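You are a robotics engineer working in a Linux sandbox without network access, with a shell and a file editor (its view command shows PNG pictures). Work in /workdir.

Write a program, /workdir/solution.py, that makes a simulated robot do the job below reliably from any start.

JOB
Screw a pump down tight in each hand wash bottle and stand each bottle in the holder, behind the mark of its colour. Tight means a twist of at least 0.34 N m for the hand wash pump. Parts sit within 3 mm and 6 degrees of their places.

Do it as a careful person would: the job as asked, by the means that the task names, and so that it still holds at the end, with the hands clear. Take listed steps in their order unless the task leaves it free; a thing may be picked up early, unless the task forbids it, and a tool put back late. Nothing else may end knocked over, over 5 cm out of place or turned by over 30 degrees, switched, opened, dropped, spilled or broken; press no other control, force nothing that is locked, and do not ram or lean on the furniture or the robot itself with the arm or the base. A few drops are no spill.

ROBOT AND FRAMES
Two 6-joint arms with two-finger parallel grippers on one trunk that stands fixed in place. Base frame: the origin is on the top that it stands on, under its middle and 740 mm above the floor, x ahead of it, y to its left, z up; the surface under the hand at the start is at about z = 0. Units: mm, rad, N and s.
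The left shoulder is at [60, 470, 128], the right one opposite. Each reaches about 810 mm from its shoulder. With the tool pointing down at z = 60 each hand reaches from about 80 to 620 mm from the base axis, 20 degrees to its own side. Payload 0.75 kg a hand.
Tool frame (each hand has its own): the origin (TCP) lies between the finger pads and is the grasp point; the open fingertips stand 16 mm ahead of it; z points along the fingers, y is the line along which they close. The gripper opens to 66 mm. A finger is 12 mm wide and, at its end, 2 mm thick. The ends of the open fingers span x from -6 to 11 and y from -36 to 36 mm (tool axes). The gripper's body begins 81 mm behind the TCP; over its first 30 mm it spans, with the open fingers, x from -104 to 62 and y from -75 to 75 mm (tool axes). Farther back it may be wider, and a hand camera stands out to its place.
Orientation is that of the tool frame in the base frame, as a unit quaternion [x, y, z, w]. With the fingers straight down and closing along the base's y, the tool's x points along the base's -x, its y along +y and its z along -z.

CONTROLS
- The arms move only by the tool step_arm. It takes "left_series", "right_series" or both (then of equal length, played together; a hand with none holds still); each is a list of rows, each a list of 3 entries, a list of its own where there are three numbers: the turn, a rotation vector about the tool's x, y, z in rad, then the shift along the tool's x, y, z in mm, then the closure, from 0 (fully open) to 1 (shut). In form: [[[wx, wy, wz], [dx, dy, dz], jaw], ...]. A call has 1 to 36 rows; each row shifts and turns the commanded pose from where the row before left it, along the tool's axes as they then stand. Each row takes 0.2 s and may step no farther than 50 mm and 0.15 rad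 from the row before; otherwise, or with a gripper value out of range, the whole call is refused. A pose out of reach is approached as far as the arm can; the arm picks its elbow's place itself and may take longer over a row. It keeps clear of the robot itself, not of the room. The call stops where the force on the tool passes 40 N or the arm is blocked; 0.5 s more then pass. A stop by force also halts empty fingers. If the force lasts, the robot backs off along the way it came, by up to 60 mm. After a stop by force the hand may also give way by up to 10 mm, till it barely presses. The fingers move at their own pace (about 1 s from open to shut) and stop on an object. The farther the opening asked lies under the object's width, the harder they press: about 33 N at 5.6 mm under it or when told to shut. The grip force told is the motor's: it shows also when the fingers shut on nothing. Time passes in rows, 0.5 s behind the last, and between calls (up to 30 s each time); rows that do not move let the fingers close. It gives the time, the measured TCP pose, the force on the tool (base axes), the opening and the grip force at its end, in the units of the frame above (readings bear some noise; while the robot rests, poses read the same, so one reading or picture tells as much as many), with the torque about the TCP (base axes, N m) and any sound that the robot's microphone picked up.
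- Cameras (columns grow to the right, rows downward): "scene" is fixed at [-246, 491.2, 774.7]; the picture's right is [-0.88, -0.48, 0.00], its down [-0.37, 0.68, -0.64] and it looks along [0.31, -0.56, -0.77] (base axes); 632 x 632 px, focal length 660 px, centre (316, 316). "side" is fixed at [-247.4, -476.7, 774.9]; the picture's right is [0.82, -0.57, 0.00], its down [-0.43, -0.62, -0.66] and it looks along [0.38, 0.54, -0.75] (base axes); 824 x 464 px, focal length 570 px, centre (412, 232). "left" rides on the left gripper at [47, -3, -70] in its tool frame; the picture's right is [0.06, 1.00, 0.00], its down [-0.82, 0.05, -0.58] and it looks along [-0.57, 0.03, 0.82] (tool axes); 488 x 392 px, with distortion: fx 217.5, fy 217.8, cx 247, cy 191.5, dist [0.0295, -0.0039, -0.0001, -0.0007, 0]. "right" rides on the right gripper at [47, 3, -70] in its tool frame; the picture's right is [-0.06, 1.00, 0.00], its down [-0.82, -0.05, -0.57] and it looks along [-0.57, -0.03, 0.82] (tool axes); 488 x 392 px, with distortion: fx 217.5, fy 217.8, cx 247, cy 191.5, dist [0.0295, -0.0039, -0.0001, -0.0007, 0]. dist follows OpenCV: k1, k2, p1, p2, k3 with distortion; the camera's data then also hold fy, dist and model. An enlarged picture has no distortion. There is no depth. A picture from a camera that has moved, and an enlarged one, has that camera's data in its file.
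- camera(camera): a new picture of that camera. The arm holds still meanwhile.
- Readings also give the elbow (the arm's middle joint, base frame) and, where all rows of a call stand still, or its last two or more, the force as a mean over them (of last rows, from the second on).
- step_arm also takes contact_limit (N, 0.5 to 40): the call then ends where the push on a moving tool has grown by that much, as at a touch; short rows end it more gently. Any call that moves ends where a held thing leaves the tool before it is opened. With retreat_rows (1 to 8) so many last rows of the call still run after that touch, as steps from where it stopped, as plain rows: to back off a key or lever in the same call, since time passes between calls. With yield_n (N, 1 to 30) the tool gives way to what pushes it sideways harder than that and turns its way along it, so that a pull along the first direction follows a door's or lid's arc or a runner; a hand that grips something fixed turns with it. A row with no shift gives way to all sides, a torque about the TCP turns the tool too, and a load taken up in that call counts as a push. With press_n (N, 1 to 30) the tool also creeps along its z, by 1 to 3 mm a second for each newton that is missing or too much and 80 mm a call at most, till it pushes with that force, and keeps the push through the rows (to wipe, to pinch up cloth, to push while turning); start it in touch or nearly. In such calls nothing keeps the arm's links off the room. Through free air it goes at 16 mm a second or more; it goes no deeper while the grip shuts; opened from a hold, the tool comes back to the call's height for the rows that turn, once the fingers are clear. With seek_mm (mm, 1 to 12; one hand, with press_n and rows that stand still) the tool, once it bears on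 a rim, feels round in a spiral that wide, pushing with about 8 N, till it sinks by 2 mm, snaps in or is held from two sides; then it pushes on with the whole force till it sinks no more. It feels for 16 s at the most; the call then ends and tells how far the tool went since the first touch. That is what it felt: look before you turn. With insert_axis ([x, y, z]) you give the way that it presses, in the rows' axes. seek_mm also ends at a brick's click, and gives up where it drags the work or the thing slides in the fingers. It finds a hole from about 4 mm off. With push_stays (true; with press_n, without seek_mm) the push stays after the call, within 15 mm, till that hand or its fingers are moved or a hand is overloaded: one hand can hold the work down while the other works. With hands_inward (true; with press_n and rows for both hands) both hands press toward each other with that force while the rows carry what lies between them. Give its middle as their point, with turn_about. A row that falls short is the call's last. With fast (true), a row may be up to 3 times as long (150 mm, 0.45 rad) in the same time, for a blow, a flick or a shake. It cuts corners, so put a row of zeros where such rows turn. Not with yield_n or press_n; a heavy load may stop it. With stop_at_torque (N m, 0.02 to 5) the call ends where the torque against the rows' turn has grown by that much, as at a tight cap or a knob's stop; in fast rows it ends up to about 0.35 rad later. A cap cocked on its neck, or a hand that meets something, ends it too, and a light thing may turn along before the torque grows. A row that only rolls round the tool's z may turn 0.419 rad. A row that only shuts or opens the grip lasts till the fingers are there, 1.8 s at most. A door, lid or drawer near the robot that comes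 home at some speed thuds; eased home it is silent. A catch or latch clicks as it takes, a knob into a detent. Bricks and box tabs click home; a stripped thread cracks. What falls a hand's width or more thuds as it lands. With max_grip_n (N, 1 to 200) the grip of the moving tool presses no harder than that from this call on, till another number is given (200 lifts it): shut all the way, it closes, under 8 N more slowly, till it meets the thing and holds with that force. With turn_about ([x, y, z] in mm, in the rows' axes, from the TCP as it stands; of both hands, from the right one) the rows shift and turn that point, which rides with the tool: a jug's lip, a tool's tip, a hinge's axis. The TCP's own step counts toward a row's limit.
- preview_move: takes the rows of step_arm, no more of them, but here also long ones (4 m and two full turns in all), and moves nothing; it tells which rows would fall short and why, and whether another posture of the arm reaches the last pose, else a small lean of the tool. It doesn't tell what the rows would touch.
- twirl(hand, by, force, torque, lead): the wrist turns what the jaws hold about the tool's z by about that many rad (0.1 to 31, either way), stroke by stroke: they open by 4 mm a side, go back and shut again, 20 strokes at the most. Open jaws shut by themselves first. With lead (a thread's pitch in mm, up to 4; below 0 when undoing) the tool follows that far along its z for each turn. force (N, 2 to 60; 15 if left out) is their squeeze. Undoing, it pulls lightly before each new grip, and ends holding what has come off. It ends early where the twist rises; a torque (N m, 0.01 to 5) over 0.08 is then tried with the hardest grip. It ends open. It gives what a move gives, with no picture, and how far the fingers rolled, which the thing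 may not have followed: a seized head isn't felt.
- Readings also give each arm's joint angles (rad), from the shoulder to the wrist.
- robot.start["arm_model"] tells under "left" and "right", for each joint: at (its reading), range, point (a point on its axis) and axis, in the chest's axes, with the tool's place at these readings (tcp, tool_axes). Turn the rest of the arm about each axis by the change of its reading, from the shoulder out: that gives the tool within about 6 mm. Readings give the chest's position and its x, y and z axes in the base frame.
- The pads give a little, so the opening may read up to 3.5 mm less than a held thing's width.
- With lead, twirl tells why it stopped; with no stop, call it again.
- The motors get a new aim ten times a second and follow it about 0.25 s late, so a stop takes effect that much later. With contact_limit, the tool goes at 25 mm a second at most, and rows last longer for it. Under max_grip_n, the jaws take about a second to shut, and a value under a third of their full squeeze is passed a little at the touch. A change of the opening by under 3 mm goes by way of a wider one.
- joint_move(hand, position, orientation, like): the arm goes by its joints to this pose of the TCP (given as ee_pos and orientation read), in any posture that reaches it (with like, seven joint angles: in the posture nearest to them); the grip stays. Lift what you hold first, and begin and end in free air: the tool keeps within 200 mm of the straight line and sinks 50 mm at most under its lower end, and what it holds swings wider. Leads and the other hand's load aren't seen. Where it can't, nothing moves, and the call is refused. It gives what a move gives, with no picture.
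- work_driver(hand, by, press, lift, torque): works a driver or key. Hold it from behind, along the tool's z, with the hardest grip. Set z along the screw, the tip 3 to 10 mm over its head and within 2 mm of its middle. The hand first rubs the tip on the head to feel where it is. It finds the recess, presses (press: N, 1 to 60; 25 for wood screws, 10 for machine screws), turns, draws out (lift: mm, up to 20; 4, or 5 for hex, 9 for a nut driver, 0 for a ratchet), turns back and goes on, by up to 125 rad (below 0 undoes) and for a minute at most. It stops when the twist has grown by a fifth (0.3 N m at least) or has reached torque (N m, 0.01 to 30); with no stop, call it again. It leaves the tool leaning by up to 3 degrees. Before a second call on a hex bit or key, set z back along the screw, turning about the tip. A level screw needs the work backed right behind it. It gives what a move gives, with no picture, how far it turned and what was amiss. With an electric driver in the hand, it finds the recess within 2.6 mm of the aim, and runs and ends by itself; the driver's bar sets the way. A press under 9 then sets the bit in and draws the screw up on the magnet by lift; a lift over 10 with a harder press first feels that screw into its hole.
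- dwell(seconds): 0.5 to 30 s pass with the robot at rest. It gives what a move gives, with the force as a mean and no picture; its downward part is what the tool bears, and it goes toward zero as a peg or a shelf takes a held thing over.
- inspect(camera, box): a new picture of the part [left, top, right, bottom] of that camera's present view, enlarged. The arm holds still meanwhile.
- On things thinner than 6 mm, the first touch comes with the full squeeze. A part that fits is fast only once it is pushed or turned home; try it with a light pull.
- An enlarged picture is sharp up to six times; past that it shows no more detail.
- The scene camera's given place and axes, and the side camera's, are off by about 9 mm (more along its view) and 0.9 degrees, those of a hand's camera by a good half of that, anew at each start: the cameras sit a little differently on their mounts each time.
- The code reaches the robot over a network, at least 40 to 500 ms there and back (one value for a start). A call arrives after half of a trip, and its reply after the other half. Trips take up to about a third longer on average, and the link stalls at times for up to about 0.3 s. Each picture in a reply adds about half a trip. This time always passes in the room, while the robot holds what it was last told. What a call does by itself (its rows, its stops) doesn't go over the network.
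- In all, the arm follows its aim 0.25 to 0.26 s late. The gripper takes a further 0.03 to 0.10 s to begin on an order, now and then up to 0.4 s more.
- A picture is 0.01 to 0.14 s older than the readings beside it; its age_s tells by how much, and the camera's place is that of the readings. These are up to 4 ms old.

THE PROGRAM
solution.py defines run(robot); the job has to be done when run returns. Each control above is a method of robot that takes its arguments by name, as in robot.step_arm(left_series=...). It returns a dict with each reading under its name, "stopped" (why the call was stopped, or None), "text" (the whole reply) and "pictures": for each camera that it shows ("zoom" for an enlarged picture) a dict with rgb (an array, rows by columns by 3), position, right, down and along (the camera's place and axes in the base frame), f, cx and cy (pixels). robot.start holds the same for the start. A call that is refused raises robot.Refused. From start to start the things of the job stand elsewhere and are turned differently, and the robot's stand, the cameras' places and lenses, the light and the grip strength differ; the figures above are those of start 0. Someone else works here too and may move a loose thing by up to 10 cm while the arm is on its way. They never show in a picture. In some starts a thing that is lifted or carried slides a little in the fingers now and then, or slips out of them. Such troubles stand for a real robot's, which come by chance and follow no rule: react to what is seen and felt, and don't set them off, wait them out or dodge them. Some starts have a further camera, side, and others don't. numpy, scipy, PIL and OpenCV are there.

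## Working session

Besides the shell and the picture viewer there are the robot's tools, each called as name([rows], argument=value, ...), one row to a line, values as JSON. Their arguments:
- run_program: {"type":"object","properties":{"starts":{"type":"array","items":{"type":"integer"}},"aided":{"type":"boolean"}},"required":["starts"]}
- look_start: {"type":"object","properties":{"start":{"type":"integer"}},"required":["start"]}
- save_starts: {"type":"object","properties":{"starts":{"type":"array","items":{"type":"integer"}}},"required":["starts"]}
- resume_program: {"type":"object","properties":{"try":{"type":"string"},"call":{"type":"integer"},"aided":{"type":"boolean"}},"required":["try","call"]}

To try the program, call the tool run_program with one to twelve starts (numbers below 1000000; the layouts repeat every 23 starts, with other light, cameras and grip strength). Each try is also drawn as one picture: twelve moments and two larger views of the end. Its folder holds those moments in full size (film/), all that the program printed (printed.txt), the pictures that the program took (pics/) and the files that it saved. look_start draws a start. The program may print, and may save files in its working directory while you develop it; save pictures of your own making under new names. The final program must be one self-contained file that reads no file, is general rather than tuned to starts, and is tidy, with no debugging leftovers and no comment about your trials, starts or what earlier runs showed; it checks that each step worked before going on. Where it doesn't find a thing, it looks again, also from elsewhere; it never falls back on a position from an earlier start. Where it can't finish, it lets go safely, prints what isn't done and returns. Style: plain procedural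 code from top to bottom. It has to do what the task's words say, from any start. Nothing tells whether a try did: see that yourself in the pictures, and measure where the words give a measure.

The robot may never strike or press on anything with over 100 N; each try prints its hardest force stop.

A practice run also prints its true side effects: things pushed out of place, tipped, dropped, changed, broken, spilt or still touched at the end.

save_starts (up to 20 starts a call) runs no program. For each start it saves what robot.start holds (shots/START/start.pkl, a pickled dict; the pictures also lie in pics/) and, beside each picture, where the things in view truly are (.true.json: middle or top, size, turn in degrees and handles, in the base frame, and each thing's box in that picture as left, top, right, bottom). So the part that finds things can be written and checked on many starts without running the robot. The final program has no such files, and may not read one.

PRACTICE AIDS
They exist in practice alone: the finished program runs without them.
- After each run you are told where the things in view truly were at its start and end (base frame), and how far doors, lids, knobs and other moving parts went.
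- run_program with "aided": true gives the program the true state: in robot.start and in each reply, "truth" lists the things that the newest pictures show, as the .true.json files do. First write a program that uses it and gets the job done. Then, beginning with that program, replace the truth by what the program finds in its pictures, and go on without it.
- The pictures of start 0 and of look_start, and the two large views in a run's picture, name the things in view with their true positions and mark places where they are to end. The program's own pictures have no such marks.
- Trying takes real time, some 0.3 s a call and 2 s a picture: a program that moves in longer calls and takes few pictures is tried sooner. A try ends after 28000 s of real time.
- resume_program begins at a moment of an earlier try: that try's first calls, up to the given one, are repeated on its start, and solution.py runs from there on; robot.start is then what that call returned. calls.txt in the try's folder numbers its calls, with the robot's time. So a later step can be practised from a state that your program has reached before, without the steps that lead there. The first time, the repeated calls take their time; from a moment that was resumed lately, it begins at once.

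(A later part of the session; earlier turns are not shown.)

```bash
cd /workdir && cat src/60_cal.py src/65_look.py src/70_plan.py
```

```text
# ---------------------------------------------------------------- learning where the hands truly are

# Where each hand's camera is meant to sit in the tool's frame.
MOUNT = {"left": frame([47.25, -2.9, -70.5], [-0.5744, 0.035, 0.8178], [0.0606, 0.9982, 0]),
         "right": frame([47.25, 2.9, -70.5], [-0.5744, -0.035, 0.8178], [-0.0606, 0.9982, 0])}
# How far an arm may be off: its joints' zeros, its camera's mount and its foot.
ARM_SPREAD = np.r_[0.02, 0.012, 0.012, 0.05, 0.015, 0.05, [0.01] * 3, [6.0] * 3, [0.008] * 3, [2.0] * 3]


def set_errors(hand, v):
    foot = flat(*SHOULDER[hand][:2])
    S[hand].update(errors=v.copy(), offset=v[:6].copy(), mount=MOUNT[hand] @ twist(v[6:12]),
                   base=foot @ twist(v[12:]) @ inv(foot))


def sighting(view, T, information, era):
    """The holder as a hand saw it. era counts how often the holder had been moved by then."""
    floor = np.diag([0.001] * 3 + [0.25] * 3) ** 2
    turned = np.kron(np.eye(2), T[:3, :3])
    doubt = 0.15 * turned.T @ np.linalg.inv(information + 1e-3 * np.eye(6)) @ turned + floor
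    return dict(hand=view["camera"], angles=view["angles"], seen=inv(view["eye"]) @ T, era=era,
                weights=np.linalg.cholesky(np.linalg.inv(doubt)).T)


def solve_arms(sightings):
    """Finds both arms' errors and the holder's place together. Returns each sighting's misfit."""
    hands, Q, seen, eras, weights = (np.array([s[key] for s in sightings])
                                     for key in ("hand", "angles", "seen", "era", "weights"))
    spread = np.r_[ARM_SPREAD, ARM_SPREAD, [1, 300, 300] * (eras.max() + 1)]
    holder = levelled(S["things"]["holder"])

    def misses(v):
        eyes = np.zeros_like(seen)
        for hand, errors in zip(HANDS, v[:36].reshape(2, 18)):
            set_errors(hand, errors)
            eyes[hands == hand] = chain(hand, Q[hands == hand] + errors[:6])[0] @ S[hand]["mount"]
        places = np.array([holder @ flat(x, y, yaw) for yaw, x, y in v[36:].reshape(-1, 3)])
        D = np.linalg.inv(eyes @ seen) @ places[eras]
        d = np.c_[Rotation.from_matrix(D[:, :3, :3]).as_rotvec(), D[:, :3, 3]]
        return np.r_[np.einsum("nij,nj->ni", weights, d).ravel(), v / spread]

    v = np.r_[S["left"]["errors"], S["right"]["errors"], np.zeros(len(spread) - 36)]
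    for loss, steps in (("linear", 3), ("cauchy", 8)):
        v = least_squares(misses, v, x_scale=spread, loss=loss, f_scale=2.5, max_nfev=steps, method="dogbox").x
    misfit = np.sqrt((misses(v)[:6 * len(sightings)].reshape(-1, 6) ** 2).mean(1))
    S["things"]["holder"] = holder @ flat(v[-2], v[-1], v[-3])
    return misfit


# ---------------------------------------------------------------- looking about

BOTTLES = ("blue bottle", "purple bottle")


def near_hand(point):
    return "left" if point[1] > 0 else "right"


def park(hand):
    """Takes a hand high up to its own side, its camera toward the middle of the table."""
    side = -SENSE[hand]
    travel(hand, ik(hand, frame([210, side * 380, 340], [0, -side * 0.2, -1], [0, side, 0]))[0])


def viewpoints(hand, target, distances, slopes, margin, count=500):
    """Rows of joint angles from which the hand's camera has the target above its fingers."""
    random, poses = S["random"], []
    for _ in range(count):
        slope, roll = random.uniform(*slopes), random.uniform(-np.pi, np.pi)
        back = np.cos(slope) * heading(random.uniform(-np.pi, np.pi)) + np.sin(slope) * UP
        aim = frame(target + random.uniform(*distances) * back, -back, heading(roll))
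        poses.append(aim @ pose(rot([-random.uniform(0.25, 0.45), random.uniform(-0.2, 0.2), 0]), 0))
    Q = ik(hand, np.array(poses) @ inv(S[hand]["mount"]))
    Q = Q[slack(hand, Q) > 0.08]
    return Q[clearance(hand, Q) > margin] if len(Q) else Q


def share_in_view(view, name):
    return visible(view, outline_points(view, name, S["things"][name], 8), [name]).mean()


def glance(cameras, names):
    """Notes roughly where those of the things are that are still missing."""
    for camera in cameras:
        if all(name in S["things"] for name in names):
            return
        view = picture(camera)
        for name in names:
            found = None if name in S["things"] else find(view, name)
            if found:
                S["things"][name] = found[0]


def sweep(names):
    """Looks for things, from ever new places, till each is roughly found."""
    glance(S["fixed"], names)
    for attempt in range(14):
        missing = [name for name in names if name not in S["things"]]
        if not missing:
            return
        hand = HANDS[attempt % 2]
        if attempt >= 2:
            park(OTHER[hand])
            target = np.array([S["random"].uniform(0, 400), -SENSE[hand] * S["random"].uniform(0, 400), 0])
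            Q = viewpoints(hand, target, (400, 480), (1.0, 1.57), 60)
            Q = Q[chain(hand, Q)[0][:, 2, 3] > 320] if len(Q) else Q
            if len(Q):
                travel(hand, Q[np.abs(Q - angles(hand)).sum(1).argmin()])
        glance([hand], names)
    missing = [name for name in names if name not in S["things"]]
    if missing:
        raise Trouble("not found: " + ", ".join(missing))


def refind(view, name):
    """A thing's pose in a view, where it was or within a hand's span of that; else None."""
    T = S["things"][name]
    found = match(view, name, T)
    if not found or found[1] < 0.8:
        other = find(view, name, T[:2, 3], 150)
        plain = other and other[1] * other[2] > 0.5 * len(outline_points(view, name, other[0]))
        if plain and (not found or other[1] > found[1]):
            found = other
    log("   refind", view["camera"], name, found and (found[0][:3, 3] - T[:3, 3], found[1], found[2]))
    return found and found[0]


def recheck(view, names):
    """Brings the places of things up to date from a hand's view. Returns those that it found."""
    found = {name: refind(view, name) for name in names if name in S["things"] and share_in_view(view, name) > 0.55}
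    found = {name: T for name, T in found.items() if T is not None}
    S["things"].update(found)
    return set(found)


def examine(name):
    """Takes a hand's camera to where it sees a thing well, and notes the thing's place."""
    tried = []
    for _ in range(6):
        sweep([name])
        T = S["things"][name]
        hand = near_hand(T[:3, 3])
        park(OTHER[hand])
        target = corners(name, T, 0).mean(0)
        distances = (430, 560) if name == "leaflet" else (230, 330)
        Q = viewpoints(hand, target, distances, (0.5 if name == "leaflet" else 0.8, 1.3), 45)
        Q = [q for q in Q if all(np.abs(q - old).max() > 0.6 for old in tried)]
        Q = sorted(Q, key=lambda q: np.abs(q - angles(hand)).sum())[:40]
        if Q:
            tried.append(max(Q, key=lambda q: min(share_in_view(blank_view(hand, q), name), 0.95)))
            travel(hand, tried[-1])
            if recheck(picture(hand), [name]):
                return
        del S["things"][name]
    raise Trouble(f"the {name} was not found")


def survey():
    """Makes sure of the place of every thing."""
    names, sure = ["leaflet", "holder", *BOTTLES, *S["pumps"]], set()
    for hand in HANDS:
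        park(hand)
    S["floor"] = 120.0
    sweep(names)
    for hand in HANDS:
        sure |= recheck(picture(hand), [name for name in names if name not in sure or
                                        near_hand(S["things"][name][:3, 3]) == hand])
    for name in names:
        if name not in sure:
            examine(name)
    for hand in HANDS:
        park(hand)
    S["floor"] = 0.0


def align(camera):
    """Corrects a fixed camera's pose, so that it shows the things where the hands' cameras do."""
    view, points, seen = picture(camera), [], []
    for name, T in S["things"].items():
        found = find(view, name, T[:2, 3], 70)
        if found:
            X = apply(inv(found[0]), outline_points(view, name, found[0], 12))
            X = X * [0, 0, 1] if kind(name) in ("pump", "bottle") else X
            points.append(apply(T, X))
            seen.append(pixels(view, apply(found[0], X)))

    def misses(d):
        uv = pixels(dict(view, eye=view["eye"] @ twist(d)), np.vstack(points))
        return np.r_[(uv - np.vstack(seen)).ravel(), d / [0.005, 0.005, 0.005, 3, 3, 5]]

    if len(points) >= 3:
        S["fixed"][camera] = view["eye"] @ twist(least_squares(misses, np.zeros(6), loss="soft_l1").x)
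        S["aligned"].append(camera)


def watch():
    """Looks, without moving, whether someone has shifted a thing, and notes its new place."""
    left = [name for name in S["things"] if not any(name in S[hand]["load"] or name == S[hand]["steadies"]
                                                    for hand in HANDS)]
    for camera in [*HANDS, *S["aligned"]]:
        names = [name for name in left if share_in_view(blank_view(camera), name) > 0.7]
        view = picture(camera) if names else None
        for name in names:
            T = refind(view, name)
            if T is not None:
                left.remove(name)
                if np.linalg.norm((T - where(name))[:2, 3]) > (35 if name == "leaflet" else 14):
                    log("MOVED", name, T[:3, 3])
                    S["things"][name] = T


def calibrate():
    """Shows the holder to both hands in many postures, and learns from that how the arms are off."""
    sightings, good, era = [], {hand: [] for hand in HANDS}, 0
    for turn in range(10):
        hand = HANDS[turn % 2]
        if min(len(seen) for seen in good.values()) >= 9:
            return
        park(OTHER[hand])
        distances, margin = ((260, 360), 60) if len(good[hand]) < 3 else ((190, 320), 35)
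        Q = viewpoints(hand, S["things"]["holder"][:3, 3], distances, (0.75, 1.57), margin)[:60]
        Q = [q for q in Q if share_in_view(blank_view(hand, q), "holder") > 0.9]
        chosen = []
        while len(chosen) < min(5, len(Q)):
            chosen.append(Q[cdist(Q, good[hand] + chosen + [angles(hand)]).min(1).argmax()])
        while chosen:
            travel(hand, chosen.pop(cdist(chosen, [angles(hand)]).argmin()), margin=margin)
            view, holder = picture(hand), S["things"]["holder"]
            loose = [0.1] * 3 + [30] * 3
            found = match(view, "holder", holder, loose)
            if not found or found[1] < 0.9:
                found = find(view, "holder", holder[:2, 3], 170, loose)
            if not found:
                continue
            if np.linalg.norm(found[0][:2, 3] - holder[:2, 3]) > (70, 40, 25, 15, 10)[min(len(good[hand]), 4)]:
                era += 1
            sightings.append(sighting(view, found[0], found[3], era))
            misfit = solve_arms(sightings)
            good = {h: [s["angles"] for s, m in zip(sightings, misfit) if s["hand"] == h and m < 3] for h in HANDS}
            log("cal", hand, era, found[1], found[0][:3, 3] - holder[:3, 3], misfit.max())
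    raise Trouble("the arms could not be measured against the holder")


# ---------------------------------------------------------------- choosing grips and places

# How the steadying hand leans and how high it grips; how high the TCP is on a bottle's neck.
SIDE_LEAN, SIDE_HEIGHT, NECK_GRIP = 0.235, 52.0, 115.0
# How high a collar's middle is as the tube clears the neck, as it meets the rim and as it rests on the thread.
ABOVE_NECK, ON_RIM, ON_NECK = 230.0, 119.7, 112.5
# A collar's thickness, the fingers' opening round it or a neck, and where a pump is taken by its tube.
COLLAR, AJAR, TUBE_GRIP = 30.5, 45.0, -72.0
CIRCLE = np.arange(-12, 12) * np.pi / 12
PLACES = np.array([[x, y, 0.0] for x in range(-20, 330, 15) for y in range(-360, 361, 15)])


def backed(T, distance):
    return moved(T, -distance * T[:3, 2])


def side_grip(place, azimuth):
    ahead = np.cos(SIDE_LEAN) * heading(azimuth) - np.sin(SIDE_LEAN) * UP
    return frame(place + SIDE_HEIGHT * UP, ahead, -UP)


def top_grip(point, azimuth, tilt=0.0):
    """A pose that points down, with its x toward the azimuth, and leans that way by tilt."""
    return frame(point, -UP, heading(azimuth)) @ pose(rot([0, -tilt, 0]), 0)


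def lying_grip(T, tilt, turn=0.0, cant=0.0, along=0.0):
    """A pose on a pump that lies at T, that far along from its collar. cant leans it across the pump."""
    grip = top_grip(T[:3, 3] + along * T[:3, 2], bearing(T[:3, 2]) + turn, tilt) @ pose(rot([cant, 0, 0]), 0)
    return backed(grip, 6 + 12 * abs(cant))


def jaws_for(name, grip):
    """The opening on the way to a grip, given in the thing's frame, and the thickness that is gripped."""
    if kind(name) == "pump" and grip[2, 3] < TUBE_GRIP / 2:
        return 20.0, 4.0
    return AJAR, 24.5 if kind(name) == "bottle" and name not in S["collar"] else COLLAR


def standing_grip(bottle, T, turn, tilt=0.0):
    """A pose on the collar of the pump in a bottle at T, with the nozzle between the fingers."""
    return backed(top_grip(T[:3, 3] + S["collar"][bottle] * UP, bearing(T[:3, 0]) + turn, tilt), 7)


def grip_leeway(hand, grips, skip, opening=AJAR, other=None, backs=(0, 35, 70), lifts=()):
    """The least leeway along the straight way in to each of some grips, and at some heights over it."""
    poses = [P for T in grips for P in [moved(T, lift * UP) for lift in lifts] + [backed(T, back) for back in backs]]
    room = leeway(hand, poses, skip, opening, other).reshape(len(grips), -1).min(1)
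    jumps = np.abs(np.diff(ik(hand, np.array(poses)).reshape(len(grips), -1, 6), axis=1)).max((1, 2))
    return np.where(jumps < 0.7, room, np.minimum(room, -1.0))


def fitting_grip(hand, pump, skip=(), other=None):
    """The best grip for taking a lying pump to a bottle, in the pump's frame, and its leeway."""
    T = S["things"][pump]
    grips = [lying_grip(T, tilt) for tilt in (0.58, 0.5, 0.42)]
    room = grip_leeway(hand, grips, (pump, "table", *skip), other=other, backs=(0, 35, 70, 105))
    best = (np.minimum(room, 18) - 2 * np.arange(len(grips))).argmax()
    return inv(T) @ grips[best], room[best]


def insertion_leeway(hand, place, grip, skip, other=None):
    """The leeway for lowering a pump into a bottle and drawing the hand back, for each yaw in CIRCLE."""
    down, up = ([flat(*place[:2], yaw, z) @ grip for yaw in CIRCLE] for z in (ON_NECK, ABOVE_NECK))
    swing = np.abs(ik(hand, np.array(down)) - ik(hand, np.array(up))).max(1)
    room = np.minimum(grip_leeway(hand, down, skip, other=other, backs=(0, 45)), leeway(hand, up, skip, AJAR, other))
    return np.where(swing < 0.9, room, -1.0)


def screwing_room(hand, place, skip):
    """The least clearance of a hand that rolls all round on a collar at place."""
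    Q = ik(hand, top_grip(place + ON_NECK * UP, 0.0)).repeat(len(CIRCLE), 0)
    Q[:, 5] = CIRCLE
    return clearance(hand, Q, skip, AJAR).min()


def spot_gaps(name, poses):
    """How far a thing would be from the table's edge and all else, at each of some poses."""
    balls, poses = placed(np.eye(4), name), np.array(poses)
    P = balls[:, :3] @ poses[:, :3, :3].transpose(0, 2, 1) + poses[:, None, :3, 3]
    others = np.vstack([placed(T, other) for other, T in S["things"].items() if kind(other) in BALLS and other != name])
    near = (cdist(P.reshape(-1, 3), others[:, :3]) - others[:, 3]).min(1).reshape(P.shape[:2])
    return (np.minimum(np.minimum(near, P[..., 0] - TABLE[0, 0]), room_gap(P)) - balls[:, 3]).min(1)


@contextmanager
def supposing(poses):
    """For a while, takes things to be at other poses, or away where the pose is None."""
    real = S["things"]
    S["things"] = {name: T for name, T in {**real, **poses}.items() if T is not None}
    try:
        yield
    finally:
        S["things"] = real


def workable(bottle, pump, top, place, azimuth, margin=12):
    """Whether one hand can steady a bottle at a place while the other, top, fetches the pump and screws it in."""
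    side, hold, skip = OTHER[top], side_grip(place, azimuth), (bottle, "table", "arm")
    if grip_leeway(side, [hold], skip, OPEN)[0] < 9 or screwing_room(top, place, skip) < 12:
        return False
    if not pump:
        return True
    T, other = S["things"][pump], ik(side, hold)
    with supposing({bottle: flat(*place[:2])}):
        grip, free = fitting_grip(top, pump, other=other)
    lifted = np.vstack([placed(moved(T, -back * (T @ grip)[:3, 2]), pump) for back in (0, 40, 80)])
    centres, radii = arm_balls(side, other)
    free = min(free, ball_gap(lifted, np.c_[centres[0], radii]) - 5)
    return free > margin and insertion_leeway(top, place, grip, (bottle, pump), other).max() > margin


def stations(bottle, pump, top):
    """Yields (place, azimuth of the steadying hand) for work on a bottle, best first. pump may be None."""
    side, skip = OTHER[top], (bottle, "table", "arm")
    places = np.r_[[S["things"][bottle][:3, 3] * [1, 1, 0]], PLACES]
    gaps = spot_gaps(bottle, [flat(*place[:2]) for place in places])
    apart = cdist(places, places)
    way = dijkstra(apart * (apart < 35) * (gaps > 11), indices=0).clip(0, 1000)
    near = (gaps > 14) & (np.linalg.norm((places - SHOULDER[top])[:, :2], axis=1) < 500) & (way < (400 if pump else 2000))
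    tries = [(k, bearing(places[k] - SHOULDER[side]) + turn) for k in np.flatnonzero(near)
             for turn in np.arange(-1.2, 1.21, 0.12)]
    room = leeway(side, [side_grip(places[k], azimuth) for k, azimuth in tries], skip) if tries else []
    merit = [min(free, gaps[k], 22) - 0.02 * way[k] + 8 * (k == 0) + 0.08 * min(places[k, 0], 40)
             + S["random"].uniform(0, 4 * S["setbacks"]) for free, (k, _) in zip(room, tries)]
    for i in [i for i in np.argsort(merit)[::-1] if room[i] > 9][:300]:
        place, azimuth = places[tries[i][0]], tries[i][1]
        if workable(bottle, pump, top, place, azimuth):
            yield place, azimuth


def pump_spots(pump, hand):
    """Poses to which a lying pump may be shifted for the hand to take it well, best first."""
    T = at_rest(pump, S["things"][pump])
    centred = moved(T, -T[:3, 3] * [1, 1, 0])
    spots = [(flat(x, y, turn) @ centred, turn) for x, y, _ in PLACES[::3] for turn in CIRCLE[::2]
             if np.hypot(x - T[0, 3], y - T[1, 3]) < 330 and near_hand([x, y]) == hand]
    gaps = spot_gaps(pump, [spot for spot, _ in spots])
    spots = [(*spots[k], gaps[k]) for k in np.flatnonzero(gaps > 15)]
    room = grip_leeway(hand, [lying_grip(spot, 0.58) for spot, _, _ in spots], (pump, "table", "arm"))
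    merit = [min(gap, 50) + min(free, 40) + 0.05 * spot[0, 3] - 0.1 * np.linalg.norm((spot - T)[:3, 3])
             - 4 * abs(turn) + S["random"].uniform(0, 10) for (spot, turn, gap), free in zip(spots, room)]
    return [spots[i][0] for i in np.argsort(merit)[::-1] if room[i] > 18]


def clearing_spots(bottle, pump, top):
    """Poses to which a pump may be shifted so that there is a good station for the bottle."""
    with supposing({pump: None}):
        free = list(islice(stations(bottle, None, top), 120))
    spots, good = pump_spots(pump, top)[:600], []

    def suits(spot, place, azimuth):
        with supposing({pump: spot}):
            return spot_gaps(bottle, [flat(*place[:2])])[0] > 25 and workable(bottle, pump, top, place, azimuth, 15)

    for place, azimuth in free[::len(free) // 12 + 1]:
        good += islice((spot for spot in spots if suits(spot, place, azimuth)), 30)
        if len(good) > 8:
            break
    return good or list(S["random"].permutation(spots)[:60])


def carrying_grips(name):
    """The poses in which a hand may take a thing from above, each with a penalty."""
    T = S["things"][name]
    if kind(name) == "pump":
        return [(lying_grip(T, tilt, turn, cant, along), 10 * abs(tilt) + turn + 16 * abs(cant) - 0.06 * along)
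                for turn, along in ((0, 0), (np.pi, 0), (np.pi, TUBE_GRIP)) for cant in (-0.25, 0, 0.25)
                for tilt in np.arange(-0.6, 0.61, 0.2)]
    if name in S["collar"]:
        return [(standing_grip(name, T, turn, tilt), 25 * abs(tilt)) for turn in (0, np.pi)
                for tilt in np.arange(-0.45, 0.46, 0.15)]
    return [(top_grip(T[:3, 3] + NECK_GRIP * UP, azimuth, tilt), 40 * abs(tilt))
            for azimuth in CIRCLE for tilt in (-0.2, 0, 0.2)]


def level_route(hand, grip, start, goal, height):
    """Legs of a way that takes a held thing, level and that high, from above one pose to above another."""
    held = moved(start, -start[:3, 3] * [1, 1, 0]) @ grip

    def joints(X):
        return ik(hand, np.array([flat(300 * x, 300 * y, turn, height) @ held for x, y, turn in X]))

    ends = np.array([[*start[:2, 3] / 300, 0], [*goal[:2, 3] / 300, bearing((goal @ inv(start))[:3, 0])]])
    if np.nanmax(np.abs(np.diff(joints(np.linspace(*ends, 40))[:, 5])), initial=0) > np.pi:
        ends[1, 2] -= 2 * np.pi * np.sign(ends[1, 2])
    return route(hand, ends, 9, ("table", "arm"), joints)


def plan_carry(name, goals, height):
    """A hand, its grip in the thing's frame and one of the goals that it can carry it to; or None."""
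    T, skip = at_rest(name, S["things"][name]), (name, "table", "arm")
    grips, choices = carrying_grips(name), []
    for hand in HANDS if goals else ():
        for grip, penalty in grips:
            free = grip_leeway(hand, [grip], skip, jaws_for(name, inv(T) @ grip)[0], lifts=[height])[0]
            if free < 0:
                continue
            ends = np.array(goals) @ inv(T) @ grip
            swings = np.abs(ik(hand, ends) - ik(hand, grip)).sum(1)
            for k, (room, swing) in enumerate(zip(grip_leeway(hand, ends, skip, lifts=[height]), swings)):
                if room > 6:
                    merit = min(free, 25) + min(room, 25) - penalty - 2 * swing - 10 * k / len(goals)
                    merit += S["random"].uniform(0, 4 * S["setbacks"])
                    choices.append((merit, hand, inv(T) @ grip, goals[k]))
    for _, hand, grip, goal in sorted(choices, key=lambda choice: -choice[0])[:8]:
        S[hand]["load"] = {name: inv(grip)}
        try:
            level_route(hand, grip, T, goal, height)
            return hand, grip, goal
        except Trouble:
            continue
        finally:
            S[hand]["load"] = {}
    return None


def plan_stopover(bottle, goals, height):
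    """A plan that takes a bottle to a free spot from which it can be carried on to a goal; or None."""
    here, end = S["things"][bottle], goals[0]
    spots = [flat(x, y, bearing(end[:3, 0])) for x, y, _ in PLACES[::2] if np.hypot(*(here[:2, 3] - [x, y])) > 25]
    spots = [spot for spot, gap in zip(spots, spot_gaps(bottle, spots)) if gap > 15]
    spots.sort(key=lambda spot: abs(spot[1, 3]) + 0.3 * np.linalg.norm((spot - end)[:2, 3]) + S["random"].uniform(0, 120))
    for spot in spots[:12]:
        with supposing({bottle: spot}):
            onward = plan_carry(bottle, goals, height)
        plan = onward and plan_carry(bottle, [spot], height)
        if plan:
            return plan
    return None
```

```bash
cd /workdir && cat src/80_work.py src/90_main.py
```

```text
# ---------------------------------------------------------------- taking, carrying and setting down

# How high things are carried over the table, and over the holder.
LOW_CARRY, HIGH_CARRY = 8.0, 41.0


def sight(hand, name):
    """Looks closely at a thing from where the hand is. Notes its place and returns the view."""
    T = S["things"][name]
    view = picture(hand, corners(name, T, 15))
    found = match(view, name, T, share=0.4)
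    log("sight", hand, name, found and (found[0][:3, 3], found[0][:3, 3] - T[:3, 3], found[1], found[2]))
    if found and found[1] > 0.65:
        S["things"][name] = found[0]
    elif not (found and np.linalg.norm((found[0] - T)[:3, 3]) < 3 or recheck(picture(hand), [name])):
        raise Trouble(f"the {name} is not where it was")
    return view


def grasp(hand, name, grip, thickness):
    """Slides the open hand to a grip and closes it."""
    if slide(hand, grip, 6, within=1.0):
        raise Trouble(f"the {hand} hand met something on its way to the {name}")
    log("at grip", untwist(inv(grip) @ tool(hand)))
    if abs(set_jaws(hand, 0) - thickness) > 4:
        raise Trouble(f"the {name} is not in the {hand} hand")
    S[hand]["held width"] = width(hand)
    log("gripped", untwist(inv(grip) @ tool(hand)), *ft(hand))


def holding(hand):
    """Whether the fingers are still as far apart as when they gripped."""
    return S[hand]["jaw"] == 1 and width(hand) > 0.7 * S[hand]["held width"] - 0.5


def take(hand, name, grip_at, opening, thickness):
    """Closes a hand on a thing. grip_at gives the tool's pose from the thing's."""
    def before(distance):
        return backed(grip_at(S["things"][name]), distance)

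    def check_room():
        if grip_leeway(hand, [before(0)], (name, "table"), opening)[0] < -4:
            raise Trouble(f"the {hand} hand has no room at the {name}")

    if abs(width(hand) - opening) > 3:
        set_jaws(hand, opening)
    check_room()
    way = np.vstack(route(hand, [angles(hand), ik(hand, before(70))[0]], 22))
    for q in way[chain(hand, way)[0][:, 2, 3] > 180][-1:]:
        travel(hand, q)
    watch()
    for _ in range(3):
        check_room()
        travel(hand, ik(hand, before(70))[0])
        sight(hand, name)
        if np.linalg.norm((before(70) - tool(hand))[:3, 3]) < 14:
            break
    check_room()
    slide(hand, before(32), within=2.0)
    sight(hand, name)
    if np.linalg.norm((before(32) - tool(hand))[:3, 3]) > 9:
        raise Trouble(f"the {name} has moved under the hand")
    grasp(hand, name, before(0), thickness)


def pick(hand, name, grip):
    """Takes hold of a thing in order to carry it, at a grip given in the thing's frame."""
    take(hand, name, lambda T: T @ grip, *jaws_for(name, grip))
    T = S["things"][name]
    S[hand].update(load={name: inv(tool(hand)) @ T}, home=at_rest(name, T), laden=kind(name) == "bottle")


def in_hand(hand, name):
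    """Checks that a thing is still held, and measures how it lies. Returns the grip in its frame."""
    if not holding(hand):
        raise Trouble(f"the {name} has slipped out of the hand")
    T = where(name)
    view = picture(hand, corners(name, T, 12))
    found = best_fit(view, name, T, [0.04, 0.1, 0.08, 2.5, 1, 3.5], tool(hand))
    log("in hand", name, untwist(inv(tool(hand)) @ found[0] @ inv(T) @ tool(hand)) * [57, 57, 57, 1, 1, 1], found[0][:3, 3], found[1], found[2], *ft(hand))
    if found[1] < 0.55:
        raise Trouble(f"the {name} does not lie in the hand as it should")
    S[hand]["load"][name] = inv(tool(hand)) @ found[0]
    return inv(S[hand]["load"][name])


def bring(hand, name, T, speed=5, within=None):
    """Takes a held thing along a straight line to a pose."""
    if slide(hand, T @ inv(S[hand]["load"][name]), speed, within):
        raise Trouble(f"the {hand} arm was stopped while it held the {name}")


def release(hand, distance=70):
    """Opens a hand and draws it back along its fingers."""
    for name in S[hand]["load"]:
        S["things"][name] = at_rest(name, where(name))
    opening = OPEN if S[hand]["steadies"] else max(AJAR, width(hand))
    S[hand].update(load={}, laden=False, steadies=None)
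    set_jaws(hand, opening)
    slide(hand, backed(tool(hand), distance))


def carry(hand, name, goal, height):
    """Lifts a held thing and takes it, level, to above a pose."""
    start = at_rest(name, where(name))
    start[2, 3] = at_rest(name, flat(*TABLE[0]) @ start)[2, 3]
    bring(hand, name, moved(start, height * UP))
    grip = in_hand(hand, name)
    if np.linalg.norm((where(name) - moved(start, height * UP))[:3, 3]) > 3:
        bring(hand, name, moved(start, height * UP))
    run_legs(hand, level_route(hand, grip, start, goal, height), 16)
    in_hand(hand, name)


def set_down(hand, name, goal):
    """Lowers a held thing to a pose in which it rests, and lets go."""
    bring(hand, name, moved(goal, 3 * UP), within=2.0)
    S[hand]["laden"] = False
    bring(hand, name, moved(goal, -1.0 * UP), 2)
    log("down", (where(name) - goal)[:3, 3], *ft(hand))
    release(hand)
    sight(hand, name)


def lower_into_pocket(hand, bottle):
    """Stands a bottle that hangs over the holder in its pocket."""
    for attempt in range(7):
        if not recheck(picture(hand), ["holder"]):
            watch()
        in_hand(hand, bottle)
        goal = pocket(bottle)
        if np.linalg.norm((goal - where(bottle))[:2, 3]) > 12:
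            raise Trouble("the holder has moved")
        aim = moved(goal, 1.8 * (attempt > 1) * heading(2.4 * attempt))
        bring(hand, bottle, moved(aim, (HOLDER_TOP + 4 - POCKET_FLOOR) * UP), 3, within=0.8)
        log("over", (where(bottle) - goal)[:3, 3], *ft(hand))
        bring(hand, bottle, moved(aim, (HOLDER_TOP - 7 - POCKET_FLOOR) * UP), 2)
        log("into", (where(bottle) - goal)[:3, 3], *ft(hand))
        in_hand(hand, bottle)
        if where(bottle)[2, 3] < HOLDER_TOP - 3.5:
            return set_down(hand, bottle, goal)
        bring(hand, bottle, moved(goal, (HIGH_CARRY - 4 - POCKET_FLOOR) * UP))
    raise Trouble(f"the {bottle} does not go into its pocket")


def shift(name, goals, heights, end=set_down):
    """Carries a thing to one of some poses, as low as it can, if need be by way of a stopover."""
    for hand in HANDS:
        if S[hand]["jaw"] < 1 and tool(hand)[2, 3] < 150:
            park(hand)
    for stopover in (True, False):
        for height in heights:
            last = plan = plan_carry(name, goals, height)
            if not plan and stopover and kind(name) == "bottle":
                plan = plan_stopover(name, goals, height)
            if plan:
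                break
        else:
            raise Trouble(f"no hand can carry the {name} to its place")
        hand, grip, goal = plan
        log("SHIFT", name, hand, goal[:3, 3], height, bool(last), grip)
        park(OTHER[hand])
        pick(hand, name, grip)
        carry(hand, name, goal, height)
        if last:
            return end(hand, name, goal)
        set_down(hand, name, goal)


# ---------------------------------------------------------------- fitting a pump

# The twist that counts as tight, and the wrist's own friction that shows in its reading.
TIGHT, WRIST_FRICTION = 0.34, 0.06
PITCH = 3.2
# The wrist rolls between minus and plus this angle.
ROLL = 2.85


def steady(hand, bottle, azimuth):
    """Grips a standing bottle from the side."""
    take(hand, bottle, lambda T: side_grip(T[:3, 3], azimuth), OPEN, 55.5)
    S[hand]["steadies"] = bottle


def sink(hand, pump, T):
    """Lowers a held pump gently to a pose. Returns whether it got there upright."""
    slide(hand, T @ inv(S[hand]["load"][pump]), 5, contact_limit=15)
    in_hand(hand, pump)
    off = (where(pump) - T)[:3, 3]
    return np.linalg.norm(off) < 7 and off[2] < 4 and lean(where(pump)) < 0.12


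def seat(hand, pump, T):
    """Gets the collar of a pump that is at T over the neck, circling on the rim if it rests there."""
    bring(hand, pump, T, 3, within=0.8)
    aim = moved(T, (ON_RIM - 3.5 - T[2, 3]) * UP) @ inv(S[hand]["load"][pump])
    slide(hand, aim, 3)
    for radius in (1.5, 2.5, 3.5, 4.5, 3.0, None):
        in_hand(hand, pump)
        here = where(pump)
        if here[2, 3] < ON_RIM - 2:
            bring(hand, pump, moved(here, (ON_NECK - here[2, 3]) * UP), 2)
            return True
        if not radius or lean(here) > 0.12:
            return False
        log("circle", radius)
        follow(hand, ik(hand, [moved(aim, radius * heading(angle)) for angle in np.arange(0, 7.5, 0.45)]))


def insert(hand, pump, bottle):
    """Takes a lying pump and lowers it into a steadied bottle till its collar rests on the neck."""
    grip, room = fitting_grip(hand, pump)
    pick(hand, pump, grip)
    bring(hand, pump, moved(where(pump), -35 * tool(hand)[:3, 2]))
    grip = in_hand(hand, pump)
    room = insertion_leeway(hand, S["things"][bottle][:3, 3], grip, (bottle, pump))
    best = (np.minimum(room, 25) + 0.2 * (np.roll(room, 1) + np.roll(room, -1)).clip(0, 40)).argmax()
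    if room[best] < 4:
        raise Trouble(f"the {hand} hand has no room over the {bottle}")

    def over(height):
        """The pump's pose at a height; higher up it is the bent tube's end that is amid the neck."""
        T = flat(*S["things"][bottle][:2, 3], CIRCLE[best], height)
        return moved(T, -3 * (height > 170) * T[:3, 0])

    travel(hand, ik(hand, over(ABOVE_NECK) @ grip)[0], 30)
    for _ in range(3):
        in_hand(hand, pump)
        sight_neck(hand, bottle)
        bring(hand, pump, over(ABOVE_NECK - 10), within=1.5)
        if all(sink(hand, pump, over(height)) for height in (198, 150)) and seat(hand, pump, over(ON_RIM + 5)):
            S["collar"][bottle] = ON_NECK
            S["things"][bottle] = levelled(where(pump))
            S[hand]["load"] = {}
            S["pumps"].remove(pump)
            del S["things"][pump]
            return release(hand, 45)
        bring(hand, pump, moved(where(pump), (ABOVE_NECK - where(pump)[2, 3]) * UP))
        in_hand(hand, pump)
        bring(hand, pump, over(ABOVE_NECK))
    raise Trouble(f"the {pump} does not go into the {bottle}")


def sight_neck(hand, bottle):
    """Measures a steadied bottle's place past the pump that hangs over it."""
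    T = S["things"][bottle]
    view, neck = picture(hand, corners(bottle, T, 10)), bottle.replace("bottle", "neck")
    fits = [fit(view, neck, moved(T, [x, y, 0]), [0.005, 0.005, 0, 4, 4, 1], (2, 1.5, 1.2), own=[bottle])
            for x in (-3, 0, 3) for y in (-3, 0, 3)]
    found = max(fits, key=lambda result: result[1] - 0.03 * np.linalg.norm((result[0] - T)[:2, 3]))
    log("neck", found[0][:3, 3] - T[:3, 3], found[1], found[2])
    if found[1] > 0.75 and found[2] > 40:
        S["things"][bottle] = levelled(found[0])


def sight_collar(hand, bottle):
    """Measures the pump in a bottle: notes its height and its nozzle's way, and returns its lean."""
    view = sight(hand, bottle)
    T = moved(S["things"][bottle], S["collar"][bottle] * UP)
    found = best_fit(view, "pump top", T, [0.04, 0.04, 0.1, 2.5, 2.5, 3], own=[bottle], widths=(3, 5, 9))
    log("collar", found[0][:3, 3], found[0][:3, 2], found[1], found[2])
    if found[1] < 0.65:
        raise Trouble(f"the pump does not sit in the {bottle} as it should")
    S["things"][bottle], S["collar"][bottle] = levelled(found[0]), found[0][2, 3]
    return lean(found[0])


def twist_felt(hand):
    """The torque against the hand's clockwise roll, as the wrist's motor reads it."""
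    axis = Rotation.from_quat(S["now"][hand + "_orientation"]).as_matrix()[:, 2]
    return -np.dot(S["now"][hand + "_torque"], axis)


def take_collar(hand, bottle, way):
    """Grips a pump's collar from above, with the wrist wound back for a stroke that way (1 is clockwise)."""
    def wound(turn):
        roll = way * SENSE[hand] * ik(hand, standing_grip(bottle, S["things"][bottle], turn))[0, 5]
        return roll if roll > 0.05 - ROLL else np.inf

    for _ in range(2):
        turn = min((0, np.pi), key=wound)
        travel(hand, ik(hand, backed(standing_grip(bottle, S["things"][bottle], turn), 48))[0], margin=10)
        tilt = sight_collar(hand, bottle)
        grip = standing_grip(bottle, S["things"][bottle], turn)
        if abs(ik(hand, grip)[0, 5] - angles(hand)[5]) < 0.4:
            break
    grasp(hand, "collar", grip, COLLAR)
    return tilt


def stroke(hand, bottle, way, readings):
    """Rolls the gripped pump till the wrist is at its end, the pump is tight or the fingers slip.

    Adds each twist felt to readings, and returns how far it rolled since the twist began to rise.
    """
    start, T = tool(hand), S["things"][bottle]
    first = ik(hand, start)[0, 5]
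    rolled, rise, span = 0.0, 0.0, ROLL - way * SENSE[hand] * first
    while rolled < span - 0.01 and rise < 0.85:
        firm = way > 0 and len(readings) > 0 and readings[-1] > idle_twist(readings) + 0.09
        angle = min(0.07 if firm else 0.25 if len(readings) > 20 else 0.35, span - rolled)
        rolled, rise = rolled + angle, rise + angle if firm else 0.0
        Q = ik(hand, moved(start, -way * (0.8 + PITCH * (rolled - rise) / (2 * np.pi)) * UP)).repeat(3, 0)
        Q[:, 5] = first + way * SENSE[hand] * (rolled - angle * np.array([2, 1, 0]) / 3)
        if follow(hand, Q) or not holding(hand):
            raise Trouble(f"the {hand} hand lost its hold on the pump")
        readings.append(twist_felt(hand))
        log("roll", rolled, rise, readings[-1], (tool(hand) - start)[:3, 3], *ft(hand), "|", *ft(OTHER[hand])[:4])
        if way > 0 and readings[-1] > tight_reading(readings) + 0.1:
            break
    S["things"][bottle] = T @ flat(0, 0, -way * rolled)
    S["collar"][bottle] -= way * PITCH * (rolled - rise) / (2 * np.pi)
    release(hand, 48)
    return rise


def idle_twist(readings):
    """What the wrist reads while the pump runs freely on its thread."""
    return np.clip(np.median(readings), 0.08, 0.2)


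def tight_reading(readings):
    """What the wrist reads at the least twist that counts as tight."""
    return TIGHT + max(WRIST_FRICTION, idle_twist(readings) - 0.06)


def screw(hand, bottle):
    """Turns the pump in a steadied bottle, stroke by stroke, till it is down and tight."""
    readings, slips = [], 0
    for _ in range(12):
        take_collar(hand, bottle, 1)
        slips += stroke(hand, bottle, 1, readings) > 0.8
        peak, least = max(readings), tight_reading(readings)
        if peak < least + (0.1 if slips < 2 else 0.03):
            continue
        if sight_collar(hand, bottle) < 0.06 and S["collar"][bottle] < ON_NECK - 2.8:
            log("TIGHT", bottle, peak, least, S["collar"][bottle])
            return S["tight"].add(bottle)
        for _ in range(2):
            take_collar(hand, bottle, -1)
            stroke(hand, bottle, -1, [])
        readings, slips = [], 0
    raise Trouble(f"the pump in the {bottle} does not get tight")


def next_pump(bottle):
    """The free pump for a bottle, such that both bottles have short ways to their pumps."""
    others = [other for other in BOTTLES if other != bottle and other not in S["collar"]]

    def apart(a, b):
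        return np.sum((S["things"][a] - S["things"][b])[:2, 3] ** 2)

    return min(S["pumps"], key=lambda pump: apart(bottle, pump) - sum(apart(other, pump) for other in others))


def fit_pump(bottle):
    """Brings a bottle to where both hands can work on it, and screws a pump into it."""
    pump = None if bottle in S["collar"] else next_pump(bottle)
    top = near_hand(S["things"][pump or bottle][:3, 3])
    for _ in range(3):
        handy = not pump or fitting_grip(top, pump, (bottle, "arm"))[1] > 12
        station = next(stations(bottle, pump, top), None) if handy else None
        if station or not pump:
            break
        shift(pump, clearing_spots(bottle, pump, top), [LOW_CARRY, HIGH_CARRY])
    if not station:
        raise Trouble(f"there is no place to work on the {bottle}")
    place, azimuth = station
    log("STATION", bottle, pump, top, place, azimuth)
    if np.linalg.norm(place[:2] - S["things"][bottle][:2, 3]) > 1:
        shift(bottle, [flat(*place[:2], yaw) for yaw in sorted(CIRCLE, key=abs)], [LOW_CARRY, HIGH_CARRY])
    park(top)
    steady(OTHER[top], bottle, azimuth)
    mark("steadied " + bottle)
    if pump:
        insert(top, pump, bottle)
    screw(top, bottle)
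    park(top)
    release(OTHER[top])
    park(OTHER[top])
    mark("fitted " + bottle)


# ---------------------------------------------------------------- the job

def begin(robot):
    """Sets up the state, and draws both hands up and back from the things."""
    S.update(robot=robot, now=robot.start, lens=robot.start["pictures"], random=np.random.default_rng(0),
             things={}, pumps=["first pump", "second pump"], collar={}, tight=set(), aligned=[], floor=120.0,
             setbacks=0)
    S["fixed"] = {camera: given_eye(data) for camera, data in S["lens"].items() if camera not in HANDS}
    for hand in HANDS:
        S[hand] = dict(jaw=0.0, drag=np.zeros(6), load={}, laden=False, steadies=None, barred=[])
        set_errors(hand, np.zeros(18))
        S[hand]["command"] = rest_command(hand)
    for hand in HANDS:
        T = tool(hand)
        goal = SHOULDER[hand] + 270 * heading(bearing(T[:3, 3] - SHOULDER[hand])) + 212 * UP
        follow(hand, paced(hand, line(hand, T, pose(T[:3, :3], goal)), 36))


def standing_right(bottle):
    """Whether a bottle, as last seen, stands in its pocket."""
    if bottle not in S["tight"] or not {bottle, "holder"} <= set(S["things"]):
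        return False
    return np.linalg.norm((S["things"][bottle] - pocket(bottle))[:2, 3]) < 8


def put_back(hand, name):
    """Returns a held thing to where it was taken from."""
    home = S[hand]["home"]
    if kind(name) == "bottle":
        carry(hand, name, home, HIGH_CARRY if where(name)[2, 3] > 2 * LOW_CARRY else LOW_CARRY)
    elif where(name)[2, 3] > 100:
        bring(hand, name, moved(where(name), max(ABOVE_NECK - where(name)[2, 3], 0) * UP))
        travel(hand, ik(hand, moved(home, 25 * UP) @ inv(S[hand]["load"][name]))[0], 30)
    else:
        carry(hand, name, home, max(where(name)[2, 3] - home[2, 3], LOW_CARRY))
    set_down(hand, name, home)


def let_go():
    """Sets down what the hands hold, frees them and takes them up; the steadying hand goes last."""
    S["floor"] = 0.0
    for hand in sorted(HANDS, key=lambda hand: S[hand]["steadies"] is not None):
        for free in (put_back_load, open_up, park):
            try:
                free(hand)
            except Trouble as trouble:
                print("While letting go:", trouble)


def put_back_load(hand):
    for name in list(S[hand]["load"]):
        if holding(hand):
            put_back(hand, name)


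def open_up(hand):
    if S[hand]["jaw"] == 1 or tool(hand)[2, 3] < 150:
        release(hand, 50)


def work():
    """Does all that is still to be done; raises Trouble where a step fails."""
    if "measured" not in S:
        for hand in HANDS:
            park(hand)
        S["floor"] = 120.0
        sweep(["leaflet", "holder"])
        calibrate()
        S["measured"] = True
    survey()
    for camera in S["fixed"]:
        if camera not in S["aligned"]:
            align(camera)
    mark("surveyed")
    order = BOTTLES[::-1] if S["setbacks"] % 2 else BOTTLES
    for bottle in order:
        if bottle not in S["tight"]:
            fit_pump(bottle)
    for bottle in order:
        if not standing_right(bottle):
            shift(bottle, [pocket(bottle)], [HIGH_CARRY], lambda hand, name, _: lower_into_pocket(hand, name))
            mark("stood " + bottle)
    survey()
    if not all(standing_right(bottle) for bottle in BOTTLES):
        raise Trouble("a bottle is not in its pocket")


def run(robot):
    begin(robot)
    while S["setbacks"] < 8:
        try:
            work()
            print("Both pumps are tight and both bottles stand in the holder.")
            return
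        except Trouble as trouble:
            print("Trouble:", trouble)
            S["setbacks"] += 1
            let_go()
    for bottle in BOTTLES:
        if bottle not in S["tight"]:
            print(f"Not done: the {bottle} has no tight pump.")
        if not standing_right(bottle):
            print(f"Not done: the {bottle} is not in the holder.")
```

```bash
cd /workdir && cat held.py a.py rp.py pv.py show.sh sum.sh ed.py par.sh; cat t3.py
```

```text
from rp import *
def cases(runs):
    for d in sorted(sum([glob.glob('/workdir/runs/%s_*'%r) for r in runs],[])):
        f=d+'/log.txt' if os.path.exists(d+'/log.txt') else d+'/printed.txt'
        for l in open(f):
            m=re.search(r'#(\d+) in hand (\w+ pump) \[([^\]]*)\] \[([^\]]*)\] ([\d.]+)',l)
            if m: yield os.path.basename(d),int(m.group(1)),m.group(2),np.array(m.group(3).split(),float),float(m.group(4).split()[2]),float(m.group(5))
def get(run,c,n):
    v=load(run,c)
    for h in HANDS: S[h].setdefault('barred',[])
    return v,v['camera'],where(n)
from held import *
C=list(cases(['021','022','025'])); print(len(C))
for run,c,n,d,z,sh in C[int(sys.argv[1])::2]:
    v,h,T=get(run,c,n); tl=tool(h)
    if unit(v['eye'][:3,3]-T[:3,3])@T[:3,2]<.75: continue
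    piv=pose(tl[:3,:3],apply(T,[0,0,22])); R=[]
    for p in (0,-9,9,-4.5,4.5):
        T0=piv@twist(np.r_[0,np.radians(p),0,0,0,0])@inv(piv)@T
        r=fit(v,'pump from above',T0,[0.04,0.1,0.08,2.5,1,3.5],(3,2,1.5,1.2),tl,[n])
        R.append((untwist(inv(tl)@r[0]@inv(T)@tl)[1]*57,r[1],r[2]))
    b=max(R,key=lambda r:r[1]*r[2]); o=[r for r in R if abs(r[0]-b[0])>3]
    print(run,c,'z %.0f old %.1f %.2f | new %.1f %.2f %d'%(z,d[1],sh,*b),'| other',['%.1f %.2f %d'%r for r in sorted(o,key=lambda r:-r[1]*r[2])[:1]],'DIFF' if abs(b[0]-d[1])>2 else '',flush=True)
from dev import *
import glob,os,re
def plog(*a): print(*a)
core.log=plog; core.mark=lambda *a:None
def load(run,call,state=True):
    """the view saved at that call, with the state as it was before"""
    run=sorted(glob.glob('/workdir/runs/'+run+'*'))[0]
    calls=sorted(int(os.path.basename(f)[1:-4]) for f in glob.glob(run+'/v*.pkl'))
    pics=sorted([f for f in glob.glob(run+'/pics/*.png') if not os.path.basename(f).startswith('000')],key=lambda f:int(os.path.basename(f).split('_')[0]))
    v=pickle.load(open(f'{run}/v{call}.pkl','rb'))
    f=pics[calls.index(call)+len(pics)-len(calls)]
    v['rgb']=cv2.imread(f)[...,::-1].copy()
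    view=developed(v,v); view['file']=f
    if state:
        S.setdefault('floor',0); S.setdefault('random',np.random.default_rng(0)); S.update(v['state'])
    return view
def state(run,call):
    run=sorted(glob.glob('/workdir/runs/'+run+'*'))[0]
    S.update(pickle.load(open(f'{run}/s{call}.pkl','rb')))
"""pv.py RUN call call ...: montage of the pictures at those calls, with the model outlines as believed"""
from rp import *
run=sys.argv[1]; ims=[]
for c in sys.argv[2:]:
    v=load(run,int(c)); k=640/v['rgb'].shape[1]; im=cv2.resize(v['rgb'][...,::-1].copy(),None,fx=k,fy=k,interpolation=cv2.INTER_CUBIC)
    for n in S['things']:
        if n=='leaflet': continue
        try:
            for u in pixels(v,outline_points(v,n,where(n),5)): cv2.circle(im,tuple((np.clip((u+.5)*k-.5,-1e4,1e4)*16).astype(int).tolist()),14,(0,255,0),-1,cv2.LINE_AA,4)
        except Exception as e: pass
    o=np.zeros((560,640,3),np.uint8); s=min(1,560/im.shape[0]); im=cv2.resize(im,None,fx=s,fy=s); o[:im.shape[0],:im.shape[1]]=im[:560,:640]
    cv2.putText(o,'#'+c+' '+v['camera'],(5,18),0,.6,(0,255,255)); ims.append(o)
while len(ims)%3: ims.append(ims[0]*0)
cv2.imwrite('v/p.png',np.vstack([np.hstack(ims[i:i+3]) for i in range(0,len(ims),3)]))
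#!/bin/bash
grep -v -E "refind|cal (left|right)" runs/$1/log.txt | cut -c1-${2:-170}
#!/bin/bash
for d in runs/$1_*; do echo "== $d"; grep -E "Trouble|MOVED|STOP|TIGHT|TEXT${2:+|$2}" $d/log.txt | cut -c1-190 | awk '!(/TEXT/ && n++>2)'; grep -E "While|Not done|Error" $d/printed.txt; done
def sub(f,a,b,n=1):
    f='/workdir/src/'+f if not f.startswith('/') else f
    s=open(f).read(); assert a in s,(f,a); assert n==0 or s.count(a)==1,('multi',f,a); open(f,'w').write(s.replace(a,b))
#!/bin/bash
export OPENBLAS_NUM_THREADS=1; cd /workdir
(timeout 570 python3 t3.py 'range(0,23,2)' "$@" > p1.out 2>&1 & timeout 570 python3 t3.py 'range(1,23,2)' "$@" > p2.out 2>&1; wait); cat p1.out p2.out | sort -n -s -k1,1
"""dry run of the whole plan with perfect arms and eyes. usage: t3.py starts seed [jitter]"""
from dev import *
import traceback
MSG=[]; ST={}; core.ft=lambda h:()
core.angles=lambda h:S[h]['q']
core.motor_angles=core.angles
core.width=lambda h:S[h]['w']
def follow(h,Q,**k):
    Q=np.atleast_2d(Q); ST['rows']+=len(Q)+3
    assert not np.isnan(Q).any()
    ST['jump']=max(ST['jump'],np.abs(np.diff(np.r_[[S[h]['q']],Q],axis=0)).max())
    S[h]['q']=Q[-1].copy()
core.follow=follow
def set_jaws(h,o,**k):
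    S[h]['jaw']=max(1-o/OPEN,0); S[h]['w']=o if o else ST['thick']; ST['rows']+=11; return S[h]['w']
core.set_jaws=set_jaws
_g=core.grasp
def grasp(h,n,g,t): ST['thick']=t; _g(h,n,g,t)
core.grasp=grasp
core.settle=lambda *a,**k:None
core.sight=lambda *a:None; core.watch=lambda:None; core.sight_neck=lambda *a:None; core.sight_collar=lambda *a:0
core.in_hand=lambda h,n:inv(S[h]['load'][n]); core.picture=lambda *a:None; core.recheck=lambda *a:True
def felt(h):
    d=np.abs(S[h]['q'][5]-ST.get('roll',S[h]['q'][5])); ST['roll']=S[h]['q'][5]
    ST['turned']+=d if d<0.4 else 0.3
    return 0.12+max(0,ST['turned']-ST['need'])*1.1
core.twist_felt=felt
_s=core.screw
def screw(h,b): ST.update(turned=0,need=S['random'].uniform(8.5,12)); _s(h,b)
core.screw=screw
_fr=core.find_route
def fr(h,e,m,s,j,c):
    t=time.time(); r=_fr(h,e,m,s,j,c)
    if c>250 and r: MSG.append('[m%.0f]'%m)
    return r
core.find_route=fr
def lg(*a):
    if a[0]=='SHIFT': MSG.append('%s%s %s h%d (%.0f,%.0f)'%('' if a[5] else 'VIA ',a[1].replace(' bottle',''),a[2][0],a[4],*a[3][:2])+(' [z%.0f g%.0f]'%(a[6][2,3],grip_leeway(a[2],[S['things'][a[1]]@a[6]],(a[1],'table','arm'),jaws_for(a[1],a[6])[0])[0]) if 'pump' in a[1] else ''))
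    if a[0]=='STATION': MSG.append('ST(%.0f,%.0f)'%tuple(a[4][:2]))
def jitter(rnd):
    name=rnd.choice([n for n in S['things'] if n!='leaflet']); T=S['things'][name]
    for _ in range(200):
        T2=moved(T,rnd.uniform(40,100)*heading(rnd.uniform(0,6.3)))
        if name=='holder':
            S['things'][name]=T2
            ok=all(spot_gaps(n,[S['things'][n]])[0]>8 for n in S['things'] if kind(n) in BALLS) and room_gap(corners('holder',T2,0),('holder',)).min()>8
            S['things'][name]=T
        else: ok=spot_gaps(name,[T2])[0]>8
        if ok: S['things'][name]=T2; MSG.append('<%s %.0f %.0f>'%(name,*T2[:2,3])); return
def dry(s,seed,jit):
    st=setup(s); S['random']=np.random.default_rng(s+seed); MSG.clear(); t=time.time(); core.log=lg
    ST.clear(); ST.update(rows=0,jump=0)
    for h in HANDS:
        side=-SENSE[h]; S[h].update(q=ik(h, frame([210, side * 380, 340], [0, -side * 0.2, -1], [0, side, 0]))[0],w=66.)
    if jit: jitter(np.random.default_rng(1000*seed+s))
    try:
        for b in BOTTLES: core.fit_pump(b)
        for b in BOTTLES: core.stand(b) if hasattr(core,'stand') else core.shift(b, [pocket(b)], [HIGH_CARRY], lambda hand, name, _: lower_into_pocket(hand, name))
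    except Trouble as e: MSG.append('FAIL '+str(e)+' @'+'>'.join(f.name for f in traceback.extract_tb(e.__traceback__)[1:]))
    print(s,' | '.join(MSG),'jump %.2f sim %.0fs cpu %.0fs'%(ST['jump'],ST['rows']*.2,time.time()-t),flush=True)
if __name__=='__main__':
    for s in eval(sys.argv[1]): dry(s,int(sys.argv[2]),len(sys.argv)>3)
```

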